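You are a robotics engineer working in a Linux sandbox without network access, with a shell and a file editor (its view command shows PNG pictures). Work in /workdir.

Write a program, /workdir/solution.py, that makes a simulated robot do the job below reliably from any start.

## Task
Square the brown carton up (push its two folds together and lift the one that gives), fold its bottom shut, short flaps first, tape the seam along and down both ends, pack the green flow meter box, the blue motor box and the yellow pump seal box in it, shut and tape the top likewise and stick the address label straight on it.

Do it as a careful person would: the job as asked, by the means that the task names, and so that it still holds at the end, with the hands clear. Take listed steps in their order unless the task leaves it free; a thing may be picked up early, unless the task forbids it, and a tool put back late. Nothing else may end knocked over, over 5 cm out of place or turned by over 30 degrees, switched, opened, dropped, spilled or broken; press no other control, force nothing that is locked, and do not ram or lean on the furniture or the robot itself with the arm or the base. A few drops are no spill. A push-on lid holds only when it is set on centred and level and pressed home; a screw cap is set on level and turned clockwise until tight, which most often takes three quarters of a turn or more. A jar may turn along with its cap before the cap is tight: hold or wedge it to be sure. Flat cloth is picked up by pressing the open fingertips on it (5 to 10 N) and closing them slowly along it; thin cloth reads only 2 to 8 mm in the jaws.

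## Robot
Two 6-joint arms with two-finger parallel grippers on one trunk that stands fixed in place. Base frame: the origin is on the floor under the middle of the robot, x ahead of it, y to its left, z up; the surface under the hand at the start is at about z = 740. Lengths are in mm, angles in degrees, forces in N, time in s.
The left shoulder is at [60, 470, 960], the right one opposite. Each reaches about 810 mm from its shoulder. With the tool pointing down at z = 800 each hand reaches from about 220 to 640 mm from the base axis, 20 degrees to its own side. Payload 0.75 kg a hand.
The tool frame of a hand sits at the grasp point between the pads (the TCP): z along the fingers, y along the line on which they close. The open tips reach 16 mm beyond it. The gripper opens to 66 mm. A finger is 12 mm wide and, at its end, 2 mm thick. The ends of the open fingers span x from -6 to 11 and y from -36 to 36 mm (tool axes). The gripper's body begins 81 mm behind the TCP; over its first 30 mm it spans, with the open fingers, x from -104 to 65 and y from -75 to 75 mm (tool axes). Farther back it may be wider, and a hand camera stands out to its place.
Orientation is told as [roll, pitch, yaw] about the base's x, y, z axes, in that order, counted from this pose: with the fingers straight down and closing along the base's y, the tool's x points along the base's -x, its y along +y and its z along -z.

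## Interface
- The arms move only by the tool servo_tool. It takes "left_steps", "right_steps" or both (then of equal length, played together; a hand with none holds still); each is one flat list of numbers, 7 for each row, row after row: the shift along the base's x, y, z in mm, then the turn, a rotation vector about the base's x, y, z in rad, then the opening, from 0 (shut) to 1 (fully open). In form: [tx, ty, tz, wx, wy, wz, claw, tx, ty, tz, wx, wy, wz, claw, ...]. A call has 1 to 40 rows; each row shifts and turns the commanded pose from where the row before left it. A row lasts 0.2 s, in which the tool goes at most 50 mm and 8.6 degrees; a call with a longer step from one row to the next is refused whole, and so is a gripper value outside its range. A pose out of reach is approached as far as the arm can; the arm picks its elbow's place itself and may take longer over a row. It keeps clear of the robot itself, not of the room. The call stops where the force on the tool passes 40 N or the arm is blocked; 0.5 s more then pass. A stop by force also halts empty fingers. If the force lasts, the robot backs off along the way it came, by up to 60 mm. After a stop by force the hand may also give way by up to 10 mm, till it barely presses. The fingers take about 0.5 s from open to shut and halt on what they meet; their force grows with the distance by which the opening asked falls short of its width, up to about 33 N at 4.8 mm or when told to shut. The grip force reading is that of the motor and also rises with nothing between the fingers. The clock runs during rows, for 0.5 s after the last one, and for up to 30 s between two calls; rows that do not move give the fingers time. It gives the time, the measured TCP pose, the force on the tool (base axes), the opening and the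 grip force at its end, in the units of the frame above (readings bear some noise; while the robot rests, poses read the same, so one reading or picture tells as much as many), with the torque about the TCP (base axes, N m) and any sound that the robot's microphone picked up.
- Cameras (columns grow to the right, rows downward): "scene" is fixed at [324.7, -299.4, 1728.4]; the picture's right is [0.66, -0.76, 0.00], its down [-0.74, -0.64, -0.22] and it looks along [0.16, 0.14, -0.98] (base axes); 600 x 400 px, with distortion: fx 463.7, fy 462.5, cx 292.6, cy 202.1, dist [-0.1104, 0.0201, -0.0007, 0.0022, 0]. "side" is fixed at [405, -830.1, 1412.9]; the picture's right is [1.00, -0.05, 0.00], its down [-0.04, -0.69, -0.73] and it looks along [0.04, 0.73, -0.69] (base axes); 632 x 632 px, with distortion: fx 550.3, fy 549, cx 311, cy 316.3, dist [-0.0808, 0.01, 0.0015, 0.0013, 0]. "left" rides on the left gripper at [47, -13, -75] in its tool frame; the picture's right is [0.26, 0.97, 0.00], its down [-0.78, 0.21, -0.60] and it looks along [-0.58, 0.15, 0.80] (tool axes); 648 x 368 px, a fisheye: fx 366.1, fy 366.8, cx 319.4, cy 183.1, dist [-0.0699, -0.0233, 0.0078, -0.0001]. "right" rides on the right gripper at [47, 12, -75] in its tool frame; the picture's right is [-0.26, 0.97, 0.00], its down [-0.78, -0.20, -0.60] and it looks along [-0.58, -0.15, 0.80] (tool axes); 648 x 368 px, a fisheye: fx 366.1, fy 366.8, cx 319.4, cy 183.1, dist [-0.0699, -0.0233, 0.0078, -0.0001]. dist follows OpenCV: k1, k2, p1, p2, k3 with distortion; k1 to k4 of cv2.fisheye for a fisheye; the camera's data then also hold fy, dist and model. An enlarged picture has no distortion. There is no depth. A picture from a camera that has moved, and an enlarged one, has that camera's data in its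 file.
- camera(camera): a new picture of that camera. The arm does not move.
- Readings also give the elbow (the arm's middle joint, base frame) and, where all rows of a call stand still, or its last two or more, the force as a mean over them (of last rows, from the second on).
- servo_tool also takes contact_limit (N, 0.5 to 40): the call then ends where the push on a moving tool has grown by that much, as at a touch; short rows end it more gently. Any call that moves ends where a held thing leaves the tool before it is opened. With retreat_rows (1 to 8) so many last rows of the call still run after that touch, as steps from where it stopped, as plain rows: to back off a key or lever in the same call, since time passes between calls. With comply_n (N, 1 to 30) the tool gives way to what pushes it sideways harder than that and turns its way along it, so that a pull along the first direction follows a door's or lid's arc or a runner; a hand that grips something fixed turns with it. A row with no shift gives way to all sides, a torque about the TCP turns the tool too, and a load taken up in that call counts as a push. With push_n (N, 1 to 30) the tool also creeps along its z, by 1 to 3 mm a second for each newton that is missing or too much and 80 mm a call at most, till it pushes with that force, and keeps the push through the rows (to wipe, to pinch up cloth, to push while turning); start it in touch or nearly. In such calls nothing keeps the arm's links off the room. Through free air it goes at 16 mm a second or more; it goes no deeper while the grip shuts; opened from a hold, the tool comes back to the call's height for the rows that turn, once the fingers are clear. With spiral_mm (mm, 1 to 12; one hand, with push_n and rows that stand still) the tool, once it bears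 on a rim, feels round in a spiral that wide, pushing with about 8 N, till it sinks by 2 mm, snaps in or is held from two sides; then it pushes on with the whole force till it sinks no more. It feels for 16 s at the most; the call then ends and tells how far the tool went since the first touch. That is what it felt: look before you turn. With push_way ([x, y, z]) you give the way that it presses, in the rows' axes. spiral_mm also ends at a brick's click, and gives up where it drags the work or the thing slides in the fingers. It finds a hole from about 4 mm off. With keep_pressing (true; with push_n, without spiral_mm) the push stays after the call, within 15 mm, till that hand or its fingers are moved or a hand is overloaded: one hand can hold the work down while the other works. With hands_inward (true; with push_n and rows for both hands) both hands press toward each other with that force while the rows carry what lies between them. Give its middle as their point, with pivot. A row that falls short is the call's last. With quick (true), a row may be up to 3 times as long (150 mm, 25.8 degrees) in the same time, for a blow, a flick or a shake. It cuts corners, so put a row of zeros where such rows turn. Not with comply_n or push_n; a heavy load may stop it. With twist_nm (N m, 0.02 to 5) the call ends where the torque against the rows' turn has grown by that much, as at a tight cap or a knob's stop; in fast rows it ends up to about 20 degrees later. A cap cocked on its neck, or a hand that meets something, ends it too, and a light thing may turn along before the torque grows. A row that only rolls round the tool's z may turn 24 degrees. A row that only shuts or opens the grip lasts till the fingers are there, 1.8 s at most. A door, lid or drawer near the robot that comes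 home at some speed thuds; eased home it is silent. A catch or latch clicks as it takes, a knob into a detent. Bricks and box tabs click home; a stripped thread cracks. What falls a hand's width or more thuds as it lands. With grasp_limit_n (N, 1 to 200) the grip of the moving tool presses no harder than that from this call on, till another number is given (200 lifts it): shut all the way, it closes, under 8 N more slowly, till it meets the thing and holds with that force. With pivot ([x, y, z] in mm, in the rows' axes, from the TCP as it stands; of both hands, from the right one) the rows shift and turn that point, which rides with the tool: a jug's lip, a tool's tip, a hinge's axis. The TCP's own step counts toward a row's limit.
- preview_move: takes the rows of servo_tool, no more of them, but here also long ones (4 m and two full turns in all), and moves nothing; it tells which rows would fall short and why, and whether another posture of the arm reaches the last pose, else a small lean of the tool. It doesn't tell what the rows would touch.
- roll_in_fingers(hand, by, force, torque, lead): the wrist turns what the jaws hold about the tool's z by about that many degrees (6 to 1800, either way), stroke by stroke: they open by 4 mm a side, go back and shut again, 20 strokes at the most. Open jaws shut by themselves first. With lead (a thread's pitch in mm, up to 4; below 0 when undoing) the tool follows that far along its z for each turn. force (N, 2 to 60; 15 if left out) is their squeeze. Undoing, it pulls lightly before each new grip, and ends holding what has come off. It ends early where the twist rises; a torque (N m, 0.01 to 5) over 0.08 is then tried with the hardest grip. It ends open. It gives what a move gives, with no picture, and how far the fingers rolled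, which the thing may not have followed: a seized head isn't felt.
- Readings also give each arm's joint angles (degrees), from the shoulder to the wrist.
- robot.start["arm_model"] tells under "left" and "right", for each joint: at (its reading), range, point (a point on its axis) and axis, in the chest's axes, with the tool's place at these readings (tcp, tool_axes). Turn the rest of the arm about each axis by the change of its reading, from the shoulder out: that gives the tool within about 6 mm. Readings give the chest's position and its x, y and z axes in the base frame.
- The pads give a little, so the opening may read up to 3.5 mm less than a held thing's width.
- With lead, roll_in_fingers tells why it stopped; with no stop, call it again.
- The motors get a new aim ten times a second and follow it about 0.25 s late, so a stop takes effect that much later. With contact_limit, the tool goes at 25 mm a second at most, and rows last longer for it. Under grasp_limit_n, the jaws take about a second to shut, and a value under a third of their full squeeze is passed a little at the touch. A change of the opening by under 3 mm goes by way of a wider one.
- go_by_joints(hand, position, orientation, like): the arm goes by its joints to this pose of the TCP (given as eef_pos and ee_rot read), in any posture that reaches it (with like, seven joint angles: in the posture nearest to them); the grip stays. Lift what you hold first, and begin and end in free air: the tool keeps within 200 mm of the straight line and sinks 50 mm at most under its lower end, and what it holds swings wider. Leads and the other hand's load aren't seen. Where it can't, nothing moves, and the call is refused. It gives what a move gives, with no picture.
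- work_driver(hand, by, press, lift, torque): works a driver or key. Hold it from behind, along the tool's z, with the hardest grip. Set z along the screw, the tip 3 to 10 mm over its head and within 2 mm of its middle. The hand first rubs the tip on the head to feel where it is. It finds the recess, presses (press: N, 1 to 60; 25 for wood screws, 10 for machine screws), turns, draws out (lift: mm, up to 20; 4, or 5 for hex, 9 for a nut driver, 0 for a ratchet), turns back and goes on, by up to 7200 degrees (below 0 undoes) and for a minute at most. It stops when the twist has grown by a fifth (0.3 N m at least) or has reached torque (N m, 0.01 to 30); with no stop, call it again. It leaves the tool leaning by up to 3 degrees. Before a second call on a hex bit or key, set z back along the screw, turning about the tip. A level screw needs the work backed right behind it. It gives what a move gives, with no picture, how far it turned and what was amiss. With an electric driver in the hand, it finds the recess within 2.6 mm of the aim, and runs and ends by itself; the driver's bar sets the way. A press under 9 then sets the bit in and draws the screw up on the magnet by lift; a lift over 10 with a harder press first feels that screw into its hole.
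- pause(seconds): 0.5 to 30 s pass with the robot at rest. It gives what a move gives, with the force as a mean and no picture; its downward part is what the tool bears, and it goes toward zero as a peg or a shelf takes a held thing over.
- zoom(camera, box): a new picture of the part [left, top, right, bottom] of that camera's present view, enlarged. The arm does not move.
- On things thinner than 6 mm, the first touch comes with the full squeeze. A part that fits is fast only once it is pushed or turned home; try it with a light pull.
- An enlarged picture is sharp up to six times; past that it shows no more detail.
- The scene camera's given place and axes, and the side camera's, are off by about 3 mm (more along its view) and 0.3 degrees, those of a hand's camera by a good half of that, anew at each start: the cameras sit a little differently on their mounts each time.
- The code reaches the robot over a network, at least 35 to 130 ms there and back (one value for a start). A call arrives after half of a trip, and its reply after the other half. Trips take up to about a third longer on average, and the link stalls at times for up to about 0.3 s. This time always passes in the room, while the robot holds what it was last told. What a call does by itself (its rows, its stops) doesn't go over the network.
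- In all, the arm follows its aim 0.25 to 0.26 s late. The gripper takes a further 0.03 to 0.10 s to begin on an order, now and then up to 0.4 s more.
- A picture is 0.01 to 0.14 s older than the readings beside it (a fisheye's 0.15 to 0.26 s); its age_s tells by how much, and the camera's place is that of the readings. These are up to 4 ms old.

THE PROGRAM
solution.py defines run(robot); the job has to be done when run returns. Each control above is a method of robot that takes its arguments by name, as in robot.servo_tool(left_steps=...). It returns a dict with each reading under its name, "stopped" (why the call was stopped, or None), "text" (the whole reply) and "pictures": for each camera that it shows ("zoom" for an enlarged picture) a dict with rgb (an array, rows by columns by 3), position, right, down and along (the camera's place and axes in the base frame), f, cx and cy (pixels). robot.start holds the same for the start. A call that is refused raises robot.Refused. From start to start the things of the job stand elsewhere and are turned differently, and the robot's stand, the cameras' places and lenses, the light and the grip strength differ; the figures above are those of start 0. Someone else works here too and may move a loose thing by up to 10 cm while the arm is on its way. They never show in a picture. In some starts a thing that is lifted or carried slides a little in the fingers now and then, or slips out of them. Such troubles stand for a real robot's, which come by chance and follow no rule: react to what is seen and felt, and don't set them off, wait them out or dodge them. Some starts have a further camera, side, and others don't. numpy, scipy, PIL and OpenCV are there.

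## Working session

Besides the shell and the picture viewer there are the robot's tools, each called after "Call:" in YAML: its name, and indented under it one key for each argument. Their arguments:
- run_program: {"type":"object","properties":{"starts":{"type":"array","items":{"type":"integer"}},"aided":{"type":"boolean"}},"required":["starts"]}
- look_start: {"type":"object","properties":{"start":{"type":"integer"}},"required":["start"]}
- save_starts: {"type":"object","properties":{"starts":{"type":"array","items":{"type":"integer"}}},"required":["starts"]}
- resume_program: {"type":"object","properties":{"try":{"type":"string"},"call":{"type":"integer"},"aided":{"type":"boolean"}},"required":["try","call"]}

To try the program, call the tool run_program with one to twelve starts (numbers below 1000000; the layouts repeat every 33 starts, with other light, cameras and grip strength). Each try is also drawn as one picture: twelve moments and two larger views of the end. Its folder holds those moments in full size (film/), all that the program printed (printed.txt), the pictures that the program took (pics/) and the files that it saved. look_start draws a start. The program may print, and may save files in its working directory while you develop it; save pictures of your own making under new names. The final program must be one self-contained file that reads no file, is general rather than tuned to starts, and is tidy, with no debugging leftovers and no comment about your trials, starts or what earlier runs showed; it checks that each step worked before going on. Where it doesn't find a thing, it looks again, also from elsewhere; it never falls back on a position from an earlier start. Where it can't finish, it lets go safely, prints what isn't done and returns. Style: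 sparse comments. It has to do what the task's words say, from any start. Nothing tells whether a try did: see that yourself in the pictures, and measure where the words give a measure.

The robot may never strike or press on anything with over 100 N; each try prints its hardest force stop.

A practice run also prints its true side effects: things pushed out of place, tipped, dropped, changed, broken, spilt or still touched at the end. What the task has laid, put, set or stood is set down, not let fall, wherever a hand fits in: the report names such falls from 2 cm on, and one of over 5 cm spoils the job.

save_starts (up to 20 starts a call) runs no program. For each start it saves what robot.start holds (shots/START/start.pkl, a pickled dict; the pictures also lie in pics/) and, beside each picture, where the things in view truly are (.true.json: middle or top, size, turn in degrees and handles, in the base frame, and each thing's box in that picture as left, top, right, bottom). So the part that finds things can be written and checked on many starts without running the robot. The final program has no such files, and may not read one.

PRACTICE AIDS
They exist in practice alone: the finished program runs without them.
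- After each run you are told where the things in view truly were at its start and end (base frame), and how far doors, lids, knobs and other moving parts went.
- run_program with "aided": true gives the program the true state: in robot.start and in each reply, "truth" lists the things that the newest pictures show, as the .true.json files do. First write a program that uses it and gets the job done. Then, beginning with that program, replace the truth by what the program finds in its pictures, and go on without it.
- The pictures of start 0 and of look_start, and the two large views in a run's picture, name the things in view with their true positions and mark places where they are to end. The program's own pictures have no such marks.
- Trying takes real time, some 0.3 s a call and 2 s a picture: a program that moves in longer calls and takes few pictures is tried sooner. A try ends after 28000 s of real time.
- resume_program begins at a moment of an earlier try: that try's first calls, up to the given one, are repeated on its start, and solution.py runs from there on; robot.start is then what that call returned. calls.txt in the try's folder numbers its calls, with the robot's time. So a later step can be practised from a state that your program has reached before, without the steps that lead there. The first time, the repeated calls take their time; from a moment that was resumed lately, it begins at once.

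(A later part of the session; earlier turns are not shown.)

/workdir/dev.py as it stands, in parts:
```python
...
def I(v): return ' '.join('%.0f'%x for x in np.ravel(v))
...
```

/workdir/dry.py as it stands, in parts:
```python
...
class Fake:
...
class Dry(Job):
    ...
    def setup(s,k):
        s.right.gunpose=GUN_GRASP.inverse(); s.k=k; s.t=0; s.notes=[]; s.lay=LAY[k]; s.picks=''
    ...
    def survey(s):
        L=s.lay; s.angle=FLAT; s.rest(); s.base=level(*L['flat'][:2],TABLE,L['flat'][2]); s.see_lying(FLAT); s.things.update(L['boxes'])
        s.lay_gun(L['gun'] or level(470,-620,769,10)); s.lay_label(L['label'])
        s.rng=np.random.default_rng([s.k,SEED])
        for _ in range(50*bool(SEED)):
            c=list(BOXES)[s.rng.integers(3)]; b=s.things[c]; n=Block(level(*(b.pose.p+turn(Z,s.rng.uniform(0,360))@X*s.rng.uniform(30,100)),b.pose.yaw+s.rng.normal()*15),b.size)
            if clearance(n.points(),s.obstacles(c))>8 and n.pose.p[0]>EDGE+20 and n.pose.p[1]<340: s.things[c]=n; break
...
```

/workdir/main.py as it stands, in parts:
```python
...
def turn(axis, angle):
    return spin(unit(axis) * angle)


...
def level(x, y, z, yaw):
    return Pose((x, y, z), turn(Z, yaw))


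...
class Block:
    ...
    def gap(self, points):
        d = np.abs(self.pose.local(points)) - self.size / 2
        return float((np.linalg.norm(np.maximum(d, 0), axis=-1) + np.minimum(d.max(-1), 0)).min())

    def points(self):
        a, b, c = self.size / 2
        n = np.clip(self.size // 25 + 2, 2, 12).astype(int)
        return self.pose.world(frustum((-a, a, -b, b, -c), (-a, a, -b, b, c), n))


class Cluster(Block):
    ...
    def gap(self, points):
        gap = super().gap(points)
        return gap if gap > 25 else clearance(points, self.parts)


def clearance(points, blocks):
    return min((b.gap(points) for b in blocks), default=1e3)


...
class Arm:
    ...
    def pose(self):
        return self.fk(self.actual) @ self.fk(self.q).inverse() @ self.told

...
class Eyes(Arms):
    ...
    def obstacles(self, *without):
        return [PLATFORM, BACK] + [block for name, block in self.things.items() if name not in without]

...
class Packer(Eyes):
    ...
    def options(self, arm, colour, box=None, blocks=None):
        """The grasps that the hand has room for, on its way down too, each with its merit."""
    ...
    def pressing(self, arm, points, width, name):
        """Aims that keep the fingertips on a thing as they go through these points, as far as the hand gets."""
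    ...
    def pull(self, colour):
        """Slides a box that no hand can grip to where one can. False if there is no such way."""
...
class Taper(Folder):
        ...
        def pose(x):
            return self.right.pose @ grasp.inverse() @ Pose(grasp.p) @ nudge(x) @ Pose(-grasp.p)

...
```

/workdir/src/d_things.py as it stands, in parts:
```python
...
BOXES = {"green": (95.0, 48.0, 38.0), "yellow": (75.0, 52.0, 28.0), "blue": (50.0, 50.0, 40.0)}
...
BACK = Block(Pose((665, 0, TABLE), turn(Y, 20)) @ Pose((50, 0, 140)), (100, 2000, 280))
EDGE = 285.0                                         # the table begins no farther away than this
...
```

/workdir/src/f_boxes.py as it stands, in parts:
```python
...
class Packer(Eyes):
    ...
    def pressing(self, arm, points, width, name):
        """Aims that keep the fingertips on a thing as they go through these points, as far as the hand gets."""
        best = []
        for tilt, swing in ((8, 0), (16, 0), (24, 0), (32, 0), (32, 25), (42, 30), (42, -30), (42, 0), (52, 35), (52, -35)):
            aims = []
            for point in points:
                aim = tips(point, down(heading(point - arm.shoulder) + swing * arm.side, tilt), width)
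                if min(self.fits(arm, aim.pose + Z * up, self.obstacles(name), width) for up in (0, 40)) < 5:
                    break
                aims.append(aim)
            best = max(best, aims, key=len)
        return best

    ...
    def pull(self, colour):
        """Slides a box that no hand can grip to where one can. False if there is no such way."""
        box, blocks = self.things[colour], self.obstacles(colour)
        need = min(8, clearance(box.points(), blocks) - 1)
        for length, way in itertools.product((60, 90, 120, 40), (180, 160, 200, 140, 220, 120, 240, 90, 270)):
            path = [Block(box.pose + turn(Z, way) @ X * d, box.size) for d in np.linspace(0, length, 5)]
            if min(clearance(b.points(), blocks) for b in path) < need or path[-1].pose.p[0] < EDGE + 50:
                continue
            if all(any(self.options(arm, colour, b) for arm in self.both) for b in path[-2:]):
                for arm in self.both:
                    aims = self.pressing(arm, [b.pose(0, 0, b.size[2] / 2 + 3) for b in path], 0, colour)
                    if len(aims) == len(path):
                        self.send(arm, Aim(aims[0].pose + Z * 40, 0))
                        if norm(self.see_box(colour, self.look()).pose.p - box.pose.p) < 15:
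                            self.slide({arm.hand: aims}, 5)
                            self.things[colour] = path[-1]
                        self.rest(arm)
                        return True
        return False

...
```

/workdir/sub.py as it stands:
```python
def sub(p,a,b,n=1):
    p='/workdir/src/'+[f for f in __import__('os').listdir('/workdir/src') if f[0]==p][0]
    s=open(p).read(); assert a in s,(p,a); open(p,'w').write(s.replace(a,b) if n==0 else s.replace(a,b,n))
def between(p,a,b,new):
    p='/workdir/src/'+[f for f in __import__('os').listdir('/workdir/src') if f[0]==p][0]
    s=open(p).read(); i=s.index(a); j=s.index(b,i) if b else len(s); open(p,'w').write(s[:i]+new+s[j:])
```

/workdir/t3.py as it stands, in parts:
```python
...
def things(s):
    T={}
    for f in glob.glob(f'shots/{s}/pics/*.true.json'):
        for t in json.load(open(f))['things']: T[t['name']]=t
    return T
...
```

View /workdir/start0/pics/000_side.png

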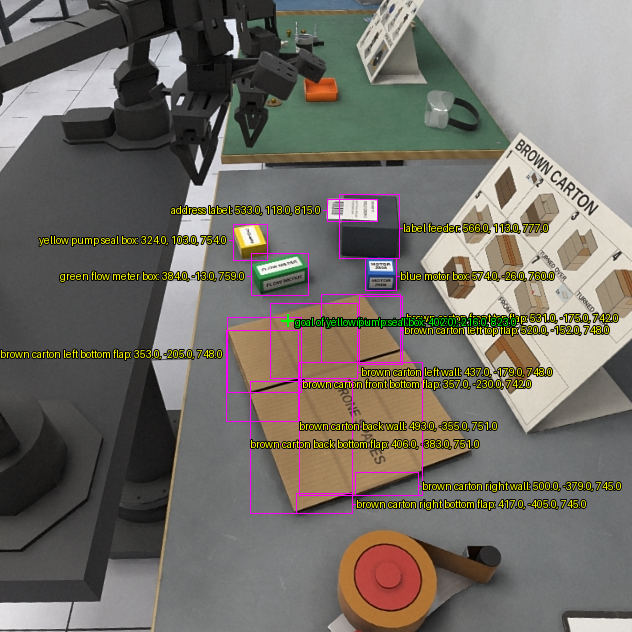

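```bash
cd /workdir; cat > t81.py <<'E'
from dry import *
rng=np.random.default_rng(int(sys.argv[1])); out=[]
for k in rng.permutation(33)[:int(sys.argv[2])]:
    s=Dry(Fake(k)); s.setup(k); s.survey()
    c=max(BOXES,key=lambda c:s.things[c].pose.p[0]); b=s.things[c]
    for _ in range(200):
        n=Block(level(*(b.pose.p+turn(Z,rng.uniform(-100,100))@X*rng.uniform(70,100)),b.pose.yaw),b.size)
        if clearance(n.points(),s.obstacles(c)[2:])>8 and n.pose.p[0]>565: break
    else: continue
    s.things[c]=n; t=time.time(); steps=0
    def grip(): return any(s.options(a,c) for a in s.both)
    while not grip() and steps<3 and s.pull(c): steps+=1
    if grip(): continue
    box=s.things[c]; blocks=s.obstacles(c)
    print(k,c,I(box.pose.p[:2]),int(box.pose.yaw),'feeder',I(s.label.p[:2]),int(s.label.yaw),{kk:round(v.gap(box.points())) for kk,v in s.things.items() if kk!=c and v.gap(box.points())<80},'back',round(BACK.gap(box.points())))
    need=min(8,clearance(box.points(),blocks)-1)
    for way in (180,160,200,140,220,120,240,90,270):
        row=[]
        for length in (40,60,90,120,160):
            path=[Block(box.pose+turn(Z,way)@X*d,box.size) for d in np.linspace(0,length,5)]
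            cl=min(clearance(b.points(),blocks) for b in path)>=need
            op=all(any(s.options(a,c,b) for a in s.both) for b in path[-2:])
            pr=max(len(s.pressing(a,[b.pose(0,0,b.size[2]/2+3) for b in path],0,c)) for a in s.both)
            row.append(('C' if cl else '-')+('O' if op else '-')+str(pr))
        print('   ',way,*row)
E
(./py t81.py 1 33 > d1.txt &  ./py t81.py 2 33 > d2.txt; wait); cat d1.txt d2.txt; grep -n "def lay_label" -A12 src/j_label.py; grep -n "def lying_block" -A12 src/g_flat.py; grep -n "def square_up" -A40 src/g_flat.py
```

```text
3 yellow 638 13 -178 feeder 518 160 0 {'carton': 32, 'feeder': 61} back -6
    180 C-0 C-0 C-0 CO0 CO0
    160 C-0 C-0 CO0 C-0 C-0
    200 C-0 C-0 C-0 C-0 C-0
    140 C-0 C-0 C-0 --0 --0
    220 C-0 C-0 C-0 C-0 C-0
    120 C-0 C-0 --0 --0 --0
    240 C-0 C-0 CO0 C-0 C-0
    90 C-0 C-0 --0 --0 --0
    270 C-0 C-0 C-0 CO0 CO0
6 blue 655 -3 104 feeder 568 160 0 {'carton': 21, 'feeder': 72} back -12
    180 C-0 C-0 CO0 CO0 CO0
    160 C-0 C-0 C-0 C-0 CO0
    200 C-0 C-0 CO0 CO0 CO0
    140 C-0 C-0 C-0 C-0 --0
    220 C-0 C-0 CO0 CO0 CO0
    120 C-0 C-0 C-0 --0 --0
    240 C-0 C-0 CO0 CO0 CO0
    90 C-0 C-0 C-0 --0 --0
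    270 C-0 C-0 C-0 CO0 CO0
16 yellow 646 69 169 feeder 596 201 -22 {'label': 48, 'feeder': 17} back -17
    180 CO0 CO0 CO0 CO0 CO0
    160 C-0 C-0 C-0 CO0 CO0
    200 CO0 CO0 CO0 CO0 CO0
    140 C-0 C-0 --0 --0 --0
    220 CO0 CO0 CO0 CO0 CO0
    120 C-0 --0 --0 --0 --0
    240 C-0 C-0 C-0 C-0 C-0
    90 C-0 --0 --0 --0 --0
    270 C-0 C-0 C-0 C-0 C-0
25 blue 634 86 -119 feeder 533 171 16 {'label': 38, 'feeder': 13} back -1
    180 C-0 --0 --0 --0 -O0
    160 --0 --0 --0 --0 --0
    200 C-0 C-0 C-0 CO0 CO0
    140 --0 --0 --0 --0 --0
    220 C-0 C-0 C-0 CO0 CO0
    120 --0 --0 --0 --0 --0
    240 C-0 C-0 CO0 CO0 CO0
    90 --0 --0 --0 --0 --0
    270 C-0 C-0 C-0 C-0 C-0
26 yellow 650 -70 142 feeder 518 60 0 {'carton': 69, 'feeder': 35} back -23
    180 C-5 C-4 C-3 C-2 C-2
    160 C-5 C-5 C-4 C-3 C-2
    200 C-5 C-3 C-2 C-2 C-2
    140 C-5 C-5 --5 --4 --3
    220 C-5 C-3 C-2 C-2 C-2
    120 C-5 C-5 --4 --3 --2
    240 C-5 C-4 C-3 C-2 C-2
    90 C-3 C-2 C-1 C-1 C-1
    270 C-5 C-5 C-4 C-3 C-3
12 yellow 685 114 -163 feeder 594 225 17 {'label': 68, 'feeder': 46} back -48
    180 C-0 C-0 CO0 CO0 CO0
    160 C-0 C-0 C-0 C-0 C-0
    200 C-0 C-0 C-0 C-0 C-0
    140 C-0 C-0 C-0 C-0 C-0
    220 C-0 C-0 C-0 C-0 C-0
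    120 C-0 C-0 C-0 C-0 C-0
    240 C-0 C-0 C-0 C-0 C-0
    90 C-0 C-0 C-0 C-0 C-0
    270 C-0 C-0 C-0 C-0 C-0
0 blue 662 -35 -4 feeder 533 118 -7 {'feeder': 58} back -15
    180 C-0 C-0 C-0 CO0 CO0
    160 C-0 C-0 C-0 C-0 C-0
    200 C-0 C-0 CO0 CO0 CO0
    140 C-0 C-0 C-0 C-0 --0
    220 C-0 C-0 CO0 CO0 CO0
    120 C-0 C-0 --0 --0 --0
    240 C-0 C-0 CO0 CO0 CO0
    90 C-0 C-0 C-0 C-0 C-0
    270 C-0 C-0 C-0 CO0 CO0
18 yellow 617 28 -103 feeder 475 156 -22 {'feeder': 55} back 15
    180 C-0 --0 -O0 -O0 -O0
    160 C-0 --0 --0 --0 --0
    200 C-0 C-0 CO0 CO0 CO0
    140 C-0 --0 --0 --0 --0
    220 C-0 C-0 CO0 CO0 CO0
    120 C-0 --0 --0 --0 --0
    240 C-0 C-0 CO0 CO0 -O0
    90 C-0 C-0 C-0 C-0 --0
    270 C-0 C-0 C-0 C-0 -O0
6 blue 651 12 104 feeder 568 160 0 {'carton': 21, 'feeder': 57} back -8
    180 C-0 C-0 C-0 CO0 CO0
    160 C-0 C-0 C-0 C-0 CO0
    200 C-0 C-0 CO0 CO0 CO0
    140 C-0 C-0 C-0 --0 --0
    220 C-0 C-0 CO0 CO0 CO0
    120 C-0 C-0 --0 --0 --0
    240 C-0 C-0 CO0 CO0 CO0
    90 C-0 C-0 --0 --0 --0
    270 C-0 C-0 C-0 CO0 CO0
25 blue 635 17 -119 feeder 533 171 16 {'feeder': 80} back -1
    180 CO0 CO0 CO0 CO0 CO0
    160 CO0 C-0 CO0 CO0 CO0
    200 CO0 CO0 CO0 CO0 CO0
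    140 C-0 C-0 C-0 --0 --0
    220 C-0 CO0 CO0 CO0 CO0
    120 C-0 C-0 --0 --0 --0
    240 C-0 CO0 CO0 CO0 CO0
    90 C-0 C-0 --0 --0 --0
    270 C-0 C-0 C-0 CO0 CO0
12 yellow 611 3 -163 feeder 594 225 17 {'carton': 26} back 11
    180 -O5 -O5 --4 --3 --2
    160 -O5 -O4 --3 --2 --2
    200 -O5 -O5 --5 --4 --3
    140 --5 --4 --3 -O2 --2
    220 -O5 -O5 --5 --5 --5
    120 C-5 C-4 C-3 -O2 --2
    240 -O2 -O1 --1 --1 --1
    90 C-5 C-5 C-3 C-3 --2
    270 CO1 -O1 -O1 -O1 -O1
18 yellow 652 -32 -103 feeder 475 156 -22 {} back -15
    180 C-0 C-0 CO0 CO0 CO0
    160 C-0 C-0 C-0 CO0 CO0
    200 C-0 C-0 CO0 CO0 CO0
    140 C-0 C-0 C-0 C-0 --0
    220 C-0 C-0 CO0 CO0 C-0
    120 C-0 C-0 C-0 C-0 --0
    240 C-0 C-0 CO0 CO0 C-0
    90 C-0 C-0 C-0 C-0 C-0
    270 C-0 C-0 C-0 C-0 C-0
0 blue 649 -29 -4 feeder 533 118 -7 {'feeder': 49} back -4
    180 C-0 C-0 C-0 CO0 CO0
    160 C-0 C-0 C-0 C-0 CO0
    200 C-0 C-0 CO0 CO0 CO0
    140 C-0 C-0 C-0 --0 --0
    220 C-0 C-0 CO0 CO0 CO0
    120 C-0 C-0 --0 --0 --0
    240 C-0 C-0 CO0 CO0 CO0
    90 C-0 C-0 C-0 C-0 --0
    270 C-0 C-0 C-0 CO0 CO0
3 yellow 645 11 -178 feeder 518 160 0 {'carton': 34, 'feeder': 63} back -13
    180 C-0 C-0 C-0 C-0 CO0
    160 C-0 C-0 CO0 C-0 C-0
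    200 C-0 C-0 C-0 C-0 C-0
    140 C-0 C-0 C-0 --0 --0
    220 C-0 C-0 C-0 C-0 C-0
    120 C-0 C-0 --0 --0 --0
    240 C-0 C-0 CO0 C-0 C-0
    90 C-0 C-0 C-0 C-0 C-0
    270 C-0 C-0 C-0 C-0 CO0
20:    def lay_label(self, pose):
21-        self.label = pose
22-        self.things["label"] = Block(pose - Z * 10, (LABEL[0] + 10, LABEL[1] + 10, 26))
23-        self.things["feeder"] = Block(pose @ Pose((33, 0, -37.5)), (120, 122, 75))
24-
25-    def find_label(self):
26-        self.lay_label(self.search(lambda views: find_label(self.masked(views)), self.label.p, "the label"))
27-
28-    def label_hold(self):
29-        """The way to pinch the label that leaves the hand most room, at the feeder and over the carton."""
30-        def room(hold):
31-            taking = [label_pinch(self.label, hold, *at) for at in ((0, 0), (45, 4), (85, 25), (85, 110))]
32-            laying = [label_pinch(self.carton @ LABEL_PLACE, hold, 0, up, tilt=30) for up in (8, 90)]
9:def lying_block(base, angle=0, margin=0, height=None):
10-    run, rise = 2 * SHORT * cos(angle), 2 * SHORT * sin(angle) + 2 * CARD
11-    return Block(base @ Pose((run / 2, 0, rise / 2)),
12-                 (2 * (LONG + CARD + margin) + abs(run), 2 * (LONG_HINGE + FLAP + margin), height or rise))
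13-
14-
15-def left_fold(base, gap=0, up=0, force=NONE):
16-    """The edge of the shut fingertips against the lower layer."""
17-    return tips(base(-LONG - 1.5 - gap, NEARER, 1.3 + up), down(base.yaw, 40, 90), 0, force)
18-
19-
20-def right_fold(base, angle, gap=0, up=0, force=NONE):
21-    """The corner of the shut fingertips between the layers."""
224:    def square_up(self):
225-        self.see_lying(FLAT, 18, 60, 86)
226-        for rise, force in ((-1.5, 15), (-3.5, 19), (0, 19), (-2.5, 21)) if self.angle < 9 else ():
227-            self.see_lying(FLAT)
228-            self.line_up()
229-            if self.pop(rise, force):
230-                break
231-            self.glide(left_fold(self.base, 20, 60))
232-            self.rest()
233-        for _ in range(3):
234-            if 9 < self.angle < 83:
235-                self.overbend()
236-        if self.angle < 78:
237-            raise Trouble("the carton does not open and stay square")
238-
239-    def lift_by_flap(self):
240-        """Takes the lying carton by a bottom flap and stands it on its open top flaps."""
241-        arm, start = self.right, lying(self.base, self.angle)
242-        pinch = flap_pinch(start, self.angle)
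243-        self.approach_lying(right=Aim(flap_pinch(start, self.angle, 62, 18) + Z * 6, 40))
244-        self.fly(arm, Aim(flap_pinch(start, self.angle, 58, 16)), within=3)
245-        self.go(arm, Aim(pinch), speed=80)
246-        if not 0.5 < self.grip(arm, 0) < 7:
247-            self.grip(arm, 40)
248-            raise Trouble("the right hand missed the carton's flap")
249-        self.held[arm] = "carton", None
250-        self.stand(self.work + Z * (LONG_HINGE + FLAP), (0, 0, 0, 0))
251-        grasp = start.inverse() @ flap_pinch(start, self.angle, 0, 0)
252-        end = self.work @ level(0, 0, LONG_HINGE + FLAP, 180)
253-        corners, swing = carton().reshape(-1, 3), wrap(end.yaw - start.yaw + 90) - 90
254-        aims = []
255-        for pitch, share in ((0, 0), (15, 0.02), (30, 0.06), (50, 0.14), (70, 0.24), (90, 0.4), (90, 0.7), (90, 1)):
256-            R = turn(Z, swing * share) @ self.base.R @ turn(X, 90 - pitch)
257-            x, y, _ = start.p + (end.p - start.p) * min(1, share * 1.5)
258-            aims.append(Aim(Pose((x, y, TABLE + 28 - (corners @ R[2]).min()), R) @ grasp))
259-        self.fly(arm, aims, speed=110)
260-        self.go(arm, Aim(end @ grasp, None, -Z * 2), speed=50)
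261-        self.release(arm, 30)
262-        self.fly(arm, [Aim(end @ grasp + Z * 5), Aim(end @ grasp + Z * 85)], speed=100)
```

```bash
cd /workdir; cat t78.py; for d in runs/09[145]_start*; do r=$(basename $d); o=$(./py t78.py $r 2>/dev/null | head -5 | cut -c1-160); echo "$r: $o"; done 2>&1 | head -120; grep -n "pressing\|\.slide(" src/*.py
```

```text
from dev import *
import sys
V,T=views_of(sys.argv[1]); last={}
for v in V:
    for n in ('green flow meter box','blue motor box','yellow pump seal box'):
        g=v.truth.get(n)
        if g and (n not in last or norm(np.array(g['centre'])-last[n])>4): last[n]=np.array(g['centre']); print(v.n,v.name,n[:5],I(g['centre']),g['yaw'])
091_start185: 2 scene green 382 138 759 157.0
2 scene blue  358 354 760 -173.0
2 scene yello 541 172 754 107.0
69 scene green 337 156 759 46.0
315 scene green 456 -125 766 -30.0
091_start201: 2 scene green 321 191 759 165.0
2 scene blue  414 177 760 81.0
2 scene yello 555 5 754 -178.0
66 scene yello 492 5 754 178.0
84 scene yello 461 281 754 62.0
091_start208: 2 scene green 374 102 759 -159.0
2 scene blue  404 195 760 21.0
2 scene yello 513 39 754 66.0
68 scene green 305 131 759 47.0
88 scene yello 471 65 754 52.0
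091_start209: 2 scene green 351 129 759 -3.0
2 scene blue  428 18 760 27.0
2 scene yello 437 229 754 64.0
69 scene green 330 157 759 -133.0
86 scene blue  488 65 760 51.0
091_start212: 2 scene green 513 12 759 -108.0
2 scene blue  300 191 760 94.0
2 scene yello 389 -31 754 -178.0
73 scene yello 438 113 754 57.0
99 scene green 450 11 759 -111.0
091_start216: 2 scene green 300 142 759 100.0
2 scene blue  345 -1 760 77.0
2 scene yello 574 -47 754 -103.0
70 scene blue  382 263 760 -113.0
86 scene yello 455 14 754 -109.0
091_start217: 2 scene green 441 19 759 75.0
2 scene blue  298 -30 760 -116.0
2 scene yello 539 -86 754 55.0
69 scene blue  439 148 760 58.0
88 scene green 318 150 759 46.0
091_start223: 2 scene green 379 141 759 -65.0
2 scene blue  563 34 760 -119.0
2 scene yello 354 21 754 100.0
66 scene green 460 99 759 -66.0
82 scene yello 424 258 754 63.0
091_start225: 2 scene green 431 215 759 76.0
2 scene blue  554 81 760 123.0
2 scene yello 335 253 754 -42.0
395 scene green 313 155 759 48.0
413 scene green 453 -130 766 -29.0
091_start227: 2 scene green 426 156 759 1.0
2 scene blue  285 38 760 -84.0
2 scene yello 425 -5 754 64.0
72 scene yello 434 260 754 62.0
89 scene blue  305 276 760 -109.0
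091_start229: 2 scene green 311 266 759 -154.0
2 scene blue  448 182 760 10.0
2 scene yello 467 49 754 -78.0
69 scene yello 495 74 754 -128.0
325 scene green 336 154 759 -134.0
091_start230: 2 scene green 468 182 759 -173.0
2 scene blue  317 164 760 177.0
2 scene yello 475 89 754 172.0
71 scene yello 459 282 754 62.0
319 scene blue  315 279 760 72.0
094_start231: 2 scene green 384 -13 759 19.0
2 scene blue  574 -26 760 -4.0
2 scene yello 324 103 754 104.0
66 scene green 454 -21 759 18.0
83 scene yello 449 200 754 60.0
094_start232: 2 scene green 396 104 759 21.0
2 scene blue  530 -28 760 134.0
2 scene yello 386 12 754 -7.0
67 scene green 472 150 759 24.0
86 scene yello 434 246 754 -118.0
094_start233: 2 scene green 439 201 759 -140.0
2 scene blue  463 -39 760 143.0
2 scene yello 316 -53 754 -109.0
69 scene yello 313 279 754 -109.0
87 scene blue  546 239 760 145.0
094_start235: 2 scene green 508 71 759 48.0
2 scene blue  325 -64 760 -100.0
2 scene yello 478 -76 754 104.0
71 scene yello 459 155 754 57.0
87 scene blue  385 261 760 66.0
094_start238: 2 scene green 415 381 759 -19.0
2 scene blue  327 108 760 116.0
2 scene yello 454 123 754 158.0
71 scene yello 488 117 754 -126.0
88 scene blue  437 210 760 -30.0
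094_start240: 2 scene green 349 56 759 -45.0
2 scene blue  308 -64 760 152.0
2 scene yello 331 191 754 12.0
70 scene green 399 135 759 40.0
88 scene blue  437 244 760 152.0
094_start242: 2 scene green 351 129 759 -3.0
2 scene blue  428 18 760 27.0
2 scene yello 437 229 754 64.0
69 scene green 327 160 759 47.0
86 scene blue  488 67 760 51.0
094_start245: 2 scene green 513 12 759 -108.0
2 scene blue  300 191 760 94.0
2 scene yello 389 -31 754 -178.0
70 scene yello 444 120 754 57.0
83 scene green 449 11 759 -111.0
094_start248: 2 scene green 545 35 759 -25.0
2 scene blue  398 41 760 -32.0
2 scene yello 352 162 754 123.0
72 scene green 584 314 759 -124.0
88 scene blue  472 58 760 72.0
094_start251: 2 scene green 382 138 759 157.0
2 scene blue  358 354 760 -173.0
2 scene yello 541 172 754 107.0
69 scene green 336 157 759 -134.0
315 scene green 460 -112 766 154.0
094_start252: 2 scene green 434 37 759 101.0
2 scene blue  407 -85 760 -107.0
2 scene yello 347 156 754 25.0
69 scene blue  442 190 760 151.0
81 scene green 430 36 759 101.0
094_start255: 2 scene green 257 166 759 -153.0
2 scene blue  294 71 760 -159.0
2 scene yello 395 -20 754 -178.0
71 scene yello 426 261 754 64.0
319 scene green 318 173 759 -112.0
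src/f_boxes.py:79:    def pressing(self, arm, points, width, name):
src/f_boxes.py:115:                    aims = self.pressing(arm, [b.pose(0, 0, b.size[2] / 2 + 3) for b in path], 0, colour)
src/f_boxes.py:119:                            self.slide({arm.hand: aims}, 5)
src/g_flat.py:137:            return self.pressing(arm, [base(*spot, 10) for base in path], width, "carton")
src/g_flat.py:151:        self.slide({hand: way[:count] for hand, way in ways.items()}, 7)
```

```bash
cd /workdir; sed -n 1,222p src/g_flat.py
```

```text
# ---------------------------------------------------------------- squaring the carton up

MIDDLE = Pose((SHORT, 0, 0))     # of the flat carton, from the middle of the wall that it lies on
NEARER = -25                     # where along the folds the fingers touch
SEAM = -30                       # the seam's heading while the carton is worked on


def lying_block(base, angle=0, margin=0, height=None):
    run, rise = 2 * SHORT * cos(angle), 2 * SHORT * sin(angle) + 2 * CARD
    return Block(base @ Pose((run / 2, 0, rise / 2)),
                 (2 * (LONG + CARD + margin) + abs(run), 2 * (LONG_HINGE + FLAP + margin), height or rise))


def left_fold(base, gap=0, up=0, force=NONE):
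    """The edge of the shut fingertips against the lower layer."""
    return tips(base(-LONG - 1.5 - gap, NEARER, 1.3 + up), down(base.yaw, 40, 90), 0, force)


def right_fold(base, angle, gap=0, up=0, force=NONE):
    """The corner of the shut fingertips between the layers."""
    point = base(LONG + 2 * SHORT * cos(angle) + 5.4 + gap, NEARER, 2 * SHORT * sin(angle) + 0.9 + up)
    return tips(point, down(base.yaw + 180, 26), 0, force)


def cradle(base, angle, gap=0, up=0, push=0, press=0):
    """One open finger lies on the upper wall, the other hooks behind the rising fold."""
    height = 2 * SHORT * sin(angle) - 11
    along = 2 * SHORT * cos(angle) - 4
    if angle > 60:
        along = max(along, ((height - CARD) * cos(angle) + CARD) / sin(angle))
    R = down(base.yaw + 180, 16, -90)
    return tips(base(LONG + along + gap, NEARER, height + up) + R[:, 1] * JAW / 2, R, JAW, -base.u * push - Z * press)


def flap_pinch(pose, angle, out=0, pitch=6):
    """At the bottom flap of the lying carton's upper wall."""
    hinge = pose(SHORT * cos(angle), SHORT * sin(angle) + CARD / 2, LONG_HINGE + 45 + out)
    return Pose(hinge, turn(pose.u, -pitch) @ pose.R @ down(180))


class Opener(Packer):
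    def see_lying(self, *angles):
        def finder(views):
            spread = (20, 20, 6, 12 if max(angles) > FLAT else 0.5)
            found = best_fit(views, lying_model, [(*self.base.p[:2], self.base.yaw, a) for a in angles], spread)
            if found.share < 0.6 and max(angles) > FLAT:
                guesses = [(x - SHORT * cos(a) * cos(yaw), y - SHORT * cos(a) * sin(yaw), yaw, a) for a in angles
                           for x, y, yaw in brown_places(views, TABLE + SHORT * sin(a), self.base.yaw) if yaw < -40]
                found = best_fit(views, lying_model, guesses + [found.x], spread, spans=(50, 40, 30, 20, 12, 7, 4))
            if found.share > 0.6 and found.length > 350:
                return found.x
            return find_flat(views) if min(angles) <= FLAT else None

        x, y, yaw, self.angle = self.search(finder, self.base.p, "the carton")
        self.base = level(x, y, TABLE, yaw)
        self.things["carton"] = lying_block(self.base, self.angle)

    def approach_lying(self, **aims):
        """Takes the hands to the lying carton, and makes sure that it is still there."""
        self.travel(**aims)
        found = fit(self.look(), lying_model, (*self.base.p[:2], self.base.yaw, self.angle), (20, 20, 6, 1))
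        if found.length > 200 and (found.share < 0.5 or norm(found.x[:2] - self.base.p[:2]) > 12):
            raise Trouble("the carton has moved")

    def fixtures(self):
        return self.obstacles("carton", *BOXES)

    def flat_room(self, base):
        block = lying_block(base, height=150)
        return min(block.gap(thing.points()) for thing in self.fixtures()[2:])

    def unease(self, base):
        """How badly the flat carton lies for being opened."""
        blocks = self.fixtures()
        leaning = Block(base @ Pose((-LONG - 35, 0, 60)), (70, 2 * (LONG_HINGE + FLAP), 120))
        gaps = [self.flat_room(base), leaning.gap(self.things["label"].points()) / 2 + 14,
                self.fits(self.left, left_fold(base, -14).pose, blocks, 0),
                self.fits(self.left, left_fold(base, 14).pose, blocks, 0),
                self.fits(self.right, right_fold(base, FLAT, 12).pose, blocks, 0),
                self.fits(self.right, cradle(base, 16, 25).pose, blocks),
                self.fits(self.right, flap_pinch(lying(base, 90), 90), blocks, 0)]
        away = norm((base.p[:2] - (420, -150)) * (1, 0.5)) + 3 * abs(base.yaw + 90)
        return away + 10 * sum(max(0, 14 - gap) for gap in gaps)

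    def work_block(self, work=None):
        return Block((work or self.work) @ Pose((0, 0, 92)), (2 * LONG + 15, 2 * SHORT + 90, 184))

    def work_zone(self, work):
        return Block(work @ Pose((15, 5, 0)), (330, 260, 300))

    def crowding(self, work):
        """How badly the standing carton would be placed here."""
        blocks, hands = self.fixtures(), squeeze(work + Z * TOP, 184, 2 * PIVOT, gap=25)
        gaps = [self.work_zone(work).gap(block.points()) + 14 for block in blocks[2:]]
        gaps += [self.fits(arm, hands[arm.hand].pose, blocks, hands[arm.hand].width) for arm in self.both]
        return norm(work.p[:2] - (400, -120)) + 5 * sum(max(0, 14 - gap) for gap in gaps)

    def choose_places(self):
        places = [level(x, y, TABLE, yaw) for x in range(390, 451, 15) for y in range(-210, 11, 15)
                  for yaw in (-100, -90, -80)]
        self.opening_place = min(places, key=self.unease)
        if self.unease(self.base) < self.unease(self.opening_place) + 35:
            self.opening_place = self.base
        self.work = min((level(x, y, TABLE, SEAM) for x in (385, 400, 415) for y in (-130, -120, -105)),
                        key=self.crowding)

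    def drag_path(self):
        """Poses of the flat carton on its way to where it is opened: shifted, turned, shifted."""
        start, end = self.base @ MIDDLE, self.opening_place @ MIDDLE
        need = min(10, self.flat_room(self.base) - 1, self.flat_room(self.opening_place) - 1)
        paths = [[start, end]] + [[start, level(x, y, TABLE, start.yaw), level(x, y, TABLE, end.yaw), end]
                                  for x in range(340, 461, 30) for y in range(-300, -89, 30)]

        def steps(path):
            poses = path[:1]
            for a, b in zip(path, path[1:]):
                n = int(max(norm(b.p - a.p) / 25, abs(wrap(b.yaw - a.yaw)) / 8)) + 1
                poses += [a.toward(b, t) for t in np.arange(1, n + 1) / n]
            return [pose @ MIDDLE.inverse() for pose in poses]

        def cost(path):
            length = sum(norm(b.p - a.p) for a, b in zip(path, path[1:]))
            return length + 20 * max(0, need - min(map(self.flat_room, steps(path))))

        return steps(min(paths, key=cost))

    def zones(self):
        place = self.opening_place
        return [lying_block(base, 0, 18, 300) for base in self.drag_path()] + [
            Block(place @ Pose((-LONG - 80, NEARER, 0)), (160, 100, 300)), self.work_zone(self.work),
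            Block(place, (300, 310, 300))]

    def drag(self):
        """Two hands turn and shift the flat carton. Where the left does not reach it, the right shifts it alone."""
        def on(arm, spot, width):
            return self.pressing(arm, [base(*spot, 10) for base in path], width, "carton")

        was, path = self.base, self.drag_path()
        ways = dict(left=max((on(self.left, (-75, v), 0) for v in (0, 50, -50, 100, -100)), key=len),
                    right=on(self.right, (205, 0), 0))
        if min(map(len, ways.values())) < min(3, len(path)):
            shift = (self.opening_place @ MIDDLE).p - (was @ MIDDLE).p
            path = [was + shift * t for t in np.linspace(0, 1, 9)]
            path = list(itertools.takewhile(lambda base: self.flat_room(base) > min(5, self.flat_room(was) - 6), path))
            ways = dict(right=on(self.right, (SHORT, 0), JAW))
        count = min(map(len, ways.values()))
        if count < 2:
            raise Trouble("no hand can shift the flat carton")
        self.approach_lying(**{hand: Aim(way[0].pose + Z * 40, way[0].width) for hand, way in ways.items()})
        self.slide({hand: way[:count] for hand, way in ways.items()}, 7)
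        self.base = path[count - 1]

    def line_up(self):
        for _ in range(6):
            self.choose_places()
            self.clear_space(self.zones())
            if self.opening_place is self.base:
                return
            self.drag()
            self.things["carton"] = lying_block(self.base, FLAT)
            self.rest()
            self.see_lying(FLAT)
        if self.unease(self.base) > 250:
            raise Trouble("the flat carton does not come to where it can be opened")

    def pop(self, rise, force):
        """Pushes the two folds together and lifts the right one. False if the carton does not open."""
        base, (left, right) = self.base, self.both
        self.approach_lying(left=left_fold(base, 12, 35), right=right_fold(base, FLAT, 10, 30))
        self.glide(left_fold(base, 9, 12), right_fold(base, FLAT, 7, 5), within=2.5)
        self.move(left_fold(base, 9, 0, -Z * 5), right_fold(base, 0, 7, 1.7, -Z * 4), speed=40)
        rise += right.pose.p[2] - right.goal.p[2]
        aim = right_fold(base, FLAT, 5, rise)
        for _ in range(5):
            self.fly(right, aim, speed=40)
            if abs(right.pose.p[2] - aim.pose.p[2]) < 1:
                break
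        base = base - base.u * 9

        def both(angle, push):
            line = unit(right_fold(base, angle).pose.p - left_fold(base).pose.p)
            return dict(left=left_fold(base, 0, 0, line * push - Z * 5), right=right_fold(base, angle, 0, rise, -line * push))

        self.go(right, [both(FLAT, 0)["right"], both(FLAT, 3)["right"]], speed=30)
        self.move(**series([both(FLAT, 5), both(FLAT, 8), both(FLAT + 1, 11), both(FLAT + 2, force)]), speed=30)
        span = norm(right.tip - left.tip)
        self.move(**series([both(angle, force) for angle in (7, 12, 20, 30)]), speed=50)
        gives = norm(right.tip - left.tip) < span - 6
        self.move(**series([both(*step) for step in ((42, 10), (55, 8), (42, 5), (30, 3)) * gives + ((20, 2),)]), speed=80)
        self.move(left_fold(base, 0, 0, -Z * 4), [right_fold(base, 12, 8), right_fold(base, 12, 22, 8)], speed=80)
        self.fly(right, right_fold(base, 14, 22, 75))
        self.base = base
        self.see_lying(FLAT, 18)
        return self.angle > 9

    def overbend(self):
        """Leans the walls over as far as they go and holds them there, so that they spring back to square."""
        base, angle = self.base, self.angle
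        steps = [a for a in (40, 60, 75, 88) if a > angle + 8]
        if angle < 70 and norm(self.left.tip - left_fold(base).pose(0, 0, TIP)) > 20:
            self.send(self.left, left_fold(base, 12, 35))
            self.fly(self.left, left_fold(base, 6, 8), within=3)
        self.approach_lying(right=cradle(base, angle, 14, 50))
        if angle < 70:
            self.go(self.left, left_fold(base, 0, 0, base.u * 2 - Z * 5))
        self.fly(self.right, cradle(base, angle, 14, 8), within=3)
        self.go(self.right, [cradle(base, angle, 10), cradle(base, angle, 0, 0, 2, 2)], speed=50)
        for a in steps:
            self.go(self.right, cradle(base, a, 0, 0, 3, np.interp(a, (40, 88), (2, 9))), speed=60)
        if angle < 70:
            away = left_fold(base, 40, 60)
            self.fly(self.left, [away, Aim(away.pose - base.u * 80 + Z * 100)])
        for a in (100, 115, 128, 136):
            self.go(self.right, cradle(base, a, 0, 0, 4, 12), speed=50)
        self.wait(12)
        self.go(self.right, [cradle(base, a, 0, 0, 0, f) for a, f in ((120, 8), (105, 6), (92, 3))], speed=70)
        self.fly(self.right, [cradle(base, 84, 4), cradle(base, 84, 10, 60)], speed=70)
        self.angle = 86
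        self.things["carton"] = lying_block(base, self.angle)
        self.rest()
        self.see_lying(86, 60, 20)
```

```bash
cd /workdir; (N=0 ./py dry.py $(seq 0 16) > /tmp/base_a.txt & N=0 ./py dry.py $(seq 17 32) > /tmp/base_b.txt; wait); cat /tmp/base_a.txt /tmp/base_b.txt | cut -c1-170
```

```text
0 826s 420 -180 -90  Lg22>423,170 Ly22>315,278 slider Lb38>531,242 slidelr Lg30>333,152 [10] Rg22>454,-110 Lb22>333,152 [8] Rb30>383,-69 Ly22>333,152 [2] Ry30>407,-172 =>
1 818s 420 -180 -100  Lg22>333,152 Ly30>441,134 Rb22>459,26 Lb22>477,224 slidelr [10] Rg22>454,-110 Lb22>333,152 [8] Rb30>383,-69 Ly22>333,152 [2] Ry30>407,-172 => ok
2 829s 420 -165 -100  Ly22>315,278 Lb22>549,242 slidelr slidelr Lg22>333,152 [10] Rg22>454,-110 Lb22>333,152 [8] Rb30>383,-69 Ly22>333,152 [2] Ry30>407,-172 => ok
3 797s 420 -165 -100  slidel Ly22>459,278 slidelr Lg22>315,152 [10] Rg22>454,-110 Lb22>333,152 [8] Rb30>383,-69 Ly22>333,152 [2] Ry30>407,-172 => ok
4 805s 420 -150 -80  Ly30>441,134 Lb22>423,242 Rg38>315,170 slider slidelr [10] Rg22>439,-120 Lb22>351,152 [8] Rb30>368,-79 Ly22>315,170 [2] Ry30>392,-182 => ok
5 774s 420 -210 -90  Ry22>369,8 Ly14>441,260 slidelr [10] Rg22>454,-110 Lb22>333,152 [8] Rb30>383,-69 Ly22>333,152 [2] Ry30>407,-172 => ok
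6 792s 420 -150 -90  Ly22>441,170 slidel Rb30>495,44 slidelr [9] Rg30>454,-110 Lb22>333,152 [8] Rb30>383,-69 Ly22>333,152 [2] Ry30>407,-172 => ok
7 764s 436 -91 -94  Ly22>531,134 Lb22>441,80 Lg14>333,152 [10] Rg22>454,-110 Lb22>333,152 [8] Rb30>383,-69 Ly22>333,152 [2] Ry30>407,-172 => ok
8 825s 420 -150 -90  Lg22>351,242 Ly22>549,296 Rb38>495,44 slidelr Lg22>333,152 [10] Rg22>454,-110 Lb22>333,152 [8] Rb30>383,-69 Ly22>333,152 [2] Ry30>407,-172 => ok
9 826s 420 -210 -90  Lg22>405,116 Lb22>459,206 slidelr Ly22>333,278 Lg6>315,152 [10] Rg22>439,-110 Lb22>315,152 [8] Rb30>368,-69 Ly22>315,170 [2] Ry30>392,-172 => ok
10 801s 420 -150 -100  Lg22>315,134 Ry30>477,62 Ly6>477,296 slidelr [10] Rg22>454,-110 Lb22>333,152 [8] Rb30>383,-69 Ly22>333,152 [2] Ry30>407,-172 => ok
11 771s 420 -150 -90  Lg22>333,152 Lb22>495,62 slidelr [10] Rg22>454,-110 Lb22>333,152 [8] Rb30>383,-69 Ly22>333,152 [2] Ry30>407,-172 => ok
12 810s 420 0 -90  Lb22>477,188 slidel Ly30>531,332 slidelr Lg22>333,152 [10] Rg22>454,-110 Lb22>333,152 [8] Rb30>383,-69 Ly38>333,152 [2] Ry30>407,-172 => ok
13 765s 420 -135 -90  Lb22>333,278 slidelr Lg22>333,152 [10] Rg22>454,-110 Lb22>333,152 [8] Rb30>383,-69 Ly22>333,152 [2] Ry30>407,-172 => ok
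14 830s 420 -195 -90  Ly22>441,116 slidel Rg22>495,26 slidelr Lb22>315,278 Lg22>333,152 [10] Rg22>439,-120 Lb22>315,170 [8] Rb30>368,-79 Ly22>315,170 [2] Ry30>392,-182 =>
15 776s 420 -150 -100  Lg22>333,152 Ly22>495,152 slidelr [10] Rg22>454,-110 Lb22>333,152 [8] Rb30>383,-69 Ly22>333,152 [2] Ry30>407,-172 => ok
16 807s 420 -150 -90  Ly46>477,134 Lb22>495,44 slidelr Lg22>333,152 [10] Rg22>454,-110 Lb30>333,152 [8] Rb30>383,-69 Ly22>333,152 [2] Ry30>407,-172 => ok
17 843s 420 -150 -90  Lg22>405,278 Lb22>477,62 slider slidelr Ly14>315,278 Lg30>333,152 [10] Rg22>454,-110 Lb22>333,152 [8] Rb30>383,-69 Ly22>333,152 [2] Ry30>407,-172 =>
18 821s 420 -180 -100  Lb22>387,260 Ry38>459,8 Ly14>531,278 slidelr slidelr [10] Rg22>454,-110 Lb22>333,152 [8] Rb30>383,-69 Ly22>333,152 [2] Ry30>407,-172 => ok
19 824s 419 -180 -79  Lb22>441,134 Rg22>315,152 Ry22>441,26 Ly22>531,188 slider [10] Rg22>439,-110 Lb22>315,152 [8] Rb30>368,-69 Ly22>315,170 [2] Ry30>392,-172 => ok
20 761s 420 -135 -90  Lg22>333,152 slidelr [10] Rg22>454,-110 Lb22>333,152 [8] Rb30>383,-69 Ly30>333,152 [2] Ry30>407,-172 => ok
21 847s 390 -180 -80  Lb30>459,170 slidel Lg22>369,278 slider slidelr Ly22>459,278 Lg22>333,152 [10] Rg22>454,-110 Lb22>333,152 [8] Rb30>383,-69 Ly22>333,152 [2] Ry30>407
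22 830s 420 -210 -90  Lg14>315,152 Lb22>441,152 Ry22>441,8 Ly6>513,224 slidelr [10] Rg22>439,-110 Lb22>315,152 [8] Rb30>368,-69 Ly22>315,170 [2] Ry30>392,-172 => ok
23 768s 420 -150 -90  Lb22>441,224 slidelr Lg22>315,134 [10] Rg22>454,-110 Lb22>315,134 [8] Rb22>383,-69 Ly22>333,152 [2] Ry30>407,-172 => ok
24 756s 420 -210 -90  Ly22>423,260 slidelr Lg22>315,170 [10] Rg22>454,-110 [8] Rb22>383,-69 Ly22>333,152 [2] Ry30>407,-172 => ok
25 776s 420 -150 -100  Lg22>333,152 Ly22>423,260 slidelr [10] Rg22>454,-110 Lb22>333,152 [8] Rb30>383,-69 Ly22>333,152 [2] Ry30>407,-172 => ok
26 808s 390 -180 -80  Lb22>459,188 slider Ly22>567,206 slidelr Lg22>333,152 [10] Rg22>454,-110 Lb22>333,152 [8] Rb30>383,-69 Ly22>333,152 [2] Ry30>407,-172 => ok
27 744s 420 -150 -90  slidelr Lg22>315,152 [10] Rg22>454,-110 Lb14>333,152 [8] Rb30>383,-69 Ly6>333,152 [2] Ry30>407,-172 => ok
28 776s 414 -150 -86  Ly22>477,134 slider Lg22>333,152 [10] Rg22>454,-110 Lb22>333,152 [8] Rb30>383,-69 Ly22>333,152 [2] Ry30>407,-172 => ok
29 800s 405 -195 -90  Ly6>423,260 Lb22>315,278 slidel slidelr Lg22>333,152 [10] Rg22>454,-110 Lb22>333,152 [8] Rb30>383,-69 Ly22>333,152 [2] Ry30>407,-172 => ok
30 807s 420 -150 -90  Ly22>459,152 Lb38>531,224 slidelr Lg22>333,152 [10] Rg22>454,-110 Lb22>333,152 [8] Rb30>383,-69 Ly22>333,152 [2] Ry30>407,-172 => ok
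31 800s 420 -90 -90  Ly14>495,278 Lb22>477,98 slidelr Lg22>333,152 [10] Rg22>454,-110 Lb22>333,152 [8] Rb30>383,-69 Ly22>333,152 [2] Ry30>407,-172 => ok
32 809s 420 -150 -90  Ly22>441,278 slidel slidelr Lb22>315,278 Lg22>333,152 [10] Rg22>454,-110 Lb22>333,152 [8] Rb30>383,-69 Ly22>333,152 [2] Ry30>407,-172 => ok
```

```bash
cd /workdir; cat > e9.py <<'E'
from sub import *
sub('f','''        for tilt, swing in ((8, 0), (16, 0), (24, 0), (32, 0), (32, 25), (42, 30), (42, -30), (42, 0), (52, 35), (52, -35)):
''','''        for tilt, swing in ((8, 0), (16, 0), (24, 0), (32, 0), (32, 25), (42, 30), (42, -30), (42, 0), (52, 35), (52, -35),
                            (47, 0), (52, 0), (52, 18), (52, -18), (57, 18), (57, -18)):
''')
between('f','''        """Slides a box that no hand can grip to where one can.''','''                for arm in self.both:
                    aims = self.pressing(arm, [b.pose(0, 0''','''        """Slides a box that no hand can grip to where one can, or at least nearer. False if there is no way."""
        box, blocks = self.things[colour], self.obstacles(colour)[2:]
        need, ways = min(8, clearance(box.points(), blocks) - 1), (180, 160, 200, 140, 220, 120, 240, 90, 270)
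        nearer = itertools.product((45, 25) * bool(box.pose.p[0] > 570), ways[:7])
        for length, way in [*itertools.product((60, 90, 120, 40), ways), *nearer]:
            path = [Block(box.pose + turn(Z, way) @ X * d, box.size) for d in np.linspace(0, length, 5)]
            if min(clearance(b.points(), blocks) for b in path) < need or path[-1].pose.p[0] < EDGE + 50:
                continue
            if length in (45, 25) or all(any(self.options(arm, colour, b) for arm in self.both) for b in path[-2:]):
''')
E
cat sub.py; ./py e9.py; ./mk; sed -n 103,125p src/f_boxes.py; sed -i 's/steps<3/steps<5/' t80.py t81.py; (./py t80.py 1 33 > d1.txt &  ./py t80.py 2 33 > d2.txt; wait); cat d1.txt d2.txt | cut -c1-200
```

```text
def sub(p,a,b,n=1):
    p='/workdir/src/'+[f for f in __import__('os').listdir('/workdir/src') if f[0]==p][0]
    s=open(p).read(); assert a in s,(p,a); open(p,'w').write(s.replace(a,b) if n==0 else s.replace(a,b,n))
def between(p,a,b,new):
    p='/workdir/src/'+[f for f in __import__('os').listdir('/workdir/src') if f[0]==p][0]
    s=open(p).read(); i=s.index(a); j=s.index(b,i) if b else len(s); open(p,'w').write(s[:i]+new+s[j:])
        self.move(**aims(-1, 0, force * 0.8))
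        self.glide(**series([aims(-1, 3), aims(-1, 50)]))

    def pull(self, colour):
        """Slides a box that no hand can grip to where one can, or at least nearer. False if there is no way."""
        box, blocks = self.things[colour], self.obstacles(colour)[2:]
        need, ways = min(8, clearance(box.points(), blocks) - 1), (180, 160, 200, 140, 220, 120, 240, 90, 270)
        nearer = itertools.product((45, 25) * bool(box.pose.p[0] > 570), ways[:7])
        for length, way in [*itertools.product((60, 90, 120, 40), ways), *nearer]:
            path = [Block(box.pose + turn(Z, way) @ X * d, box.size) for d in np.linspace(0, length, 5)]
            if min(clearance(b.points(), blocks) for b in path) < need or path[-1].pose.p[0] < EDGE + 50:
                continue
            if length in (45, 25) or all(any(self.options(arm, colour, b) for arm in self.both) for b in path[-2:]):
                for arm in self.both:
                    aims = self.pressing(arm, [b.pose(0, 0, b.size[2] / 2 + 3) for b in path], 0, colour)
                    if len(aims) == len(path):
                        self.send(arm, Aim(aims[0].pose + Z * 40, 0))
                        if norm(self.see_box(colour, self.look()).pose.p - box.pose.p) < 15:
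                            self.slide({arm.hand: aims}, 5)
                            self.things[colour] = path[-1]
                        self.rest(arm)
                        return True
        return False
3 yellow 638 13 feeder 518 160 STUCK 0 638 13 1s []
30 blue 590 -68 feeder 582 107 ok 0 590 -68 0s []
27 blue 640 98 feeder 568 210 ok 2 538 77 1s []
28 blue 578 236 feeder 590 71 ok 0 578 236 0s []
6 blue 655 -3 feeder 568 160 STUCK 0 655 -3 0s []
1 blue 611 -72 feeder 553 104 ok 0 611 -72 0s []
16 yellow 646 69 feeder 596 201 STUCK 0 646 69 1s []
25 blue 634 86 feeder 533 171 STUCK 0 634 86 1s []
17 green 618 5 feeder 493 206 ok 0 618 5 0s []
15 yellow 567 31 feeder 615 117 ok 1 507 31 0s []
26 yellow 650 -70 feeder 518 60 ok 3 470 -70 1s []
20 yellow 582 257 feeder 666 225 ok 1 522 257 1s []
31 yellow 567 43 feeder 572 167 ok 1 507 43 0s []
12 yellow 685 114 feeder 594 225 STUCK 0 685 114 1s []
10 yellow 580 -1 feeder 544 183 ok 0 580 -1 0s []
19 yellow 613 -121 feeder 538 47 ok 0 613 -121 0s []
4 green 585 82 feeder 617 -58 ok 1 525 82 0s []
5 yellow 589 -93 feeder 468 110 ok 0 589 -93 0s []
8 yellow 566 44 feeder 498 168 ok 1 510 23 0s []
0 blue 662 -35 feeder 533 118 STUCK 0 662 -35 1s []
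18 yellow 617 28 feeder 475 156 STUCK 0 617 28 1s []
22 yellow 607 -81 feeder 543 89 ok 0 607 -81 0s []
13 green 566 314 feeder 599 174 ok 0 566 314 0s []
26 yellow 630 -124 feeder 518 60 ok 1 630 -244 1s []
27 blue 646 104 feeder 568 210 ok 1 562 73 0s []
6 blue 651 12 feeder 568 160 STUCK 0 651 12 0s []
25 blue 635 17 feeder 533 171 STUCK 0 635 17 1s []
20 yellow 576 82 feeder 666 225 ok 0 576 82 0s []
10 yellow 585 25 feeder 544 183 ok 1 525 25 0s []
12 yellow 611 3 feeder 594 225 ok 1 611 -37 0s []
22 yellow 634 -82 feeder 543 89 ok 1 574 -82 0s []
15 yellow 575 22 feeder 615 117 ok 1 515 22 0s []
16 yellow 635 -76 feeder 596 201 ok 1 575 -76 0s []
31 yellow 566 46 feeder 572 167 ok 1 506 46 0s []
28 blue 570 283 feeder 590 71 ok 0 570 283 0s []
32 yellow 568 60 feeder 568 160 ok 1 508 60 0s []
18 yellow 652 -32 feeder 475 156 STUCK 0 652 -32 1s []
13 green 574 281 feeder 599 174 ok 0 574 281 0s []
0 blue 649 -29 feeder 533 118 ok 2 517 -14 1s []
30 blue 603 -95 feeder 582 107 ok 0 603 -95 0s []
17 green 611 -15 feeder 493 206 ok 0 611 -15 0s []
19 yellow 581 -143 feeder 538 47 ok 0 581 -143 0s []
5 yellow 594 10 feeder 468 110 ok 0 594 10 0s []
3 yellow 645 11 feeder 518 160 STUCK 0 645 11 0s []
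4 green 579 61 feeder 617 -58 ok 1 519 61 0s []
8 yellow 568 34 feeder 498 168 ok 1 508 34 0s []
1 blue 604 -47 feeder 553 104 ok 0 604 -47 0s []
```

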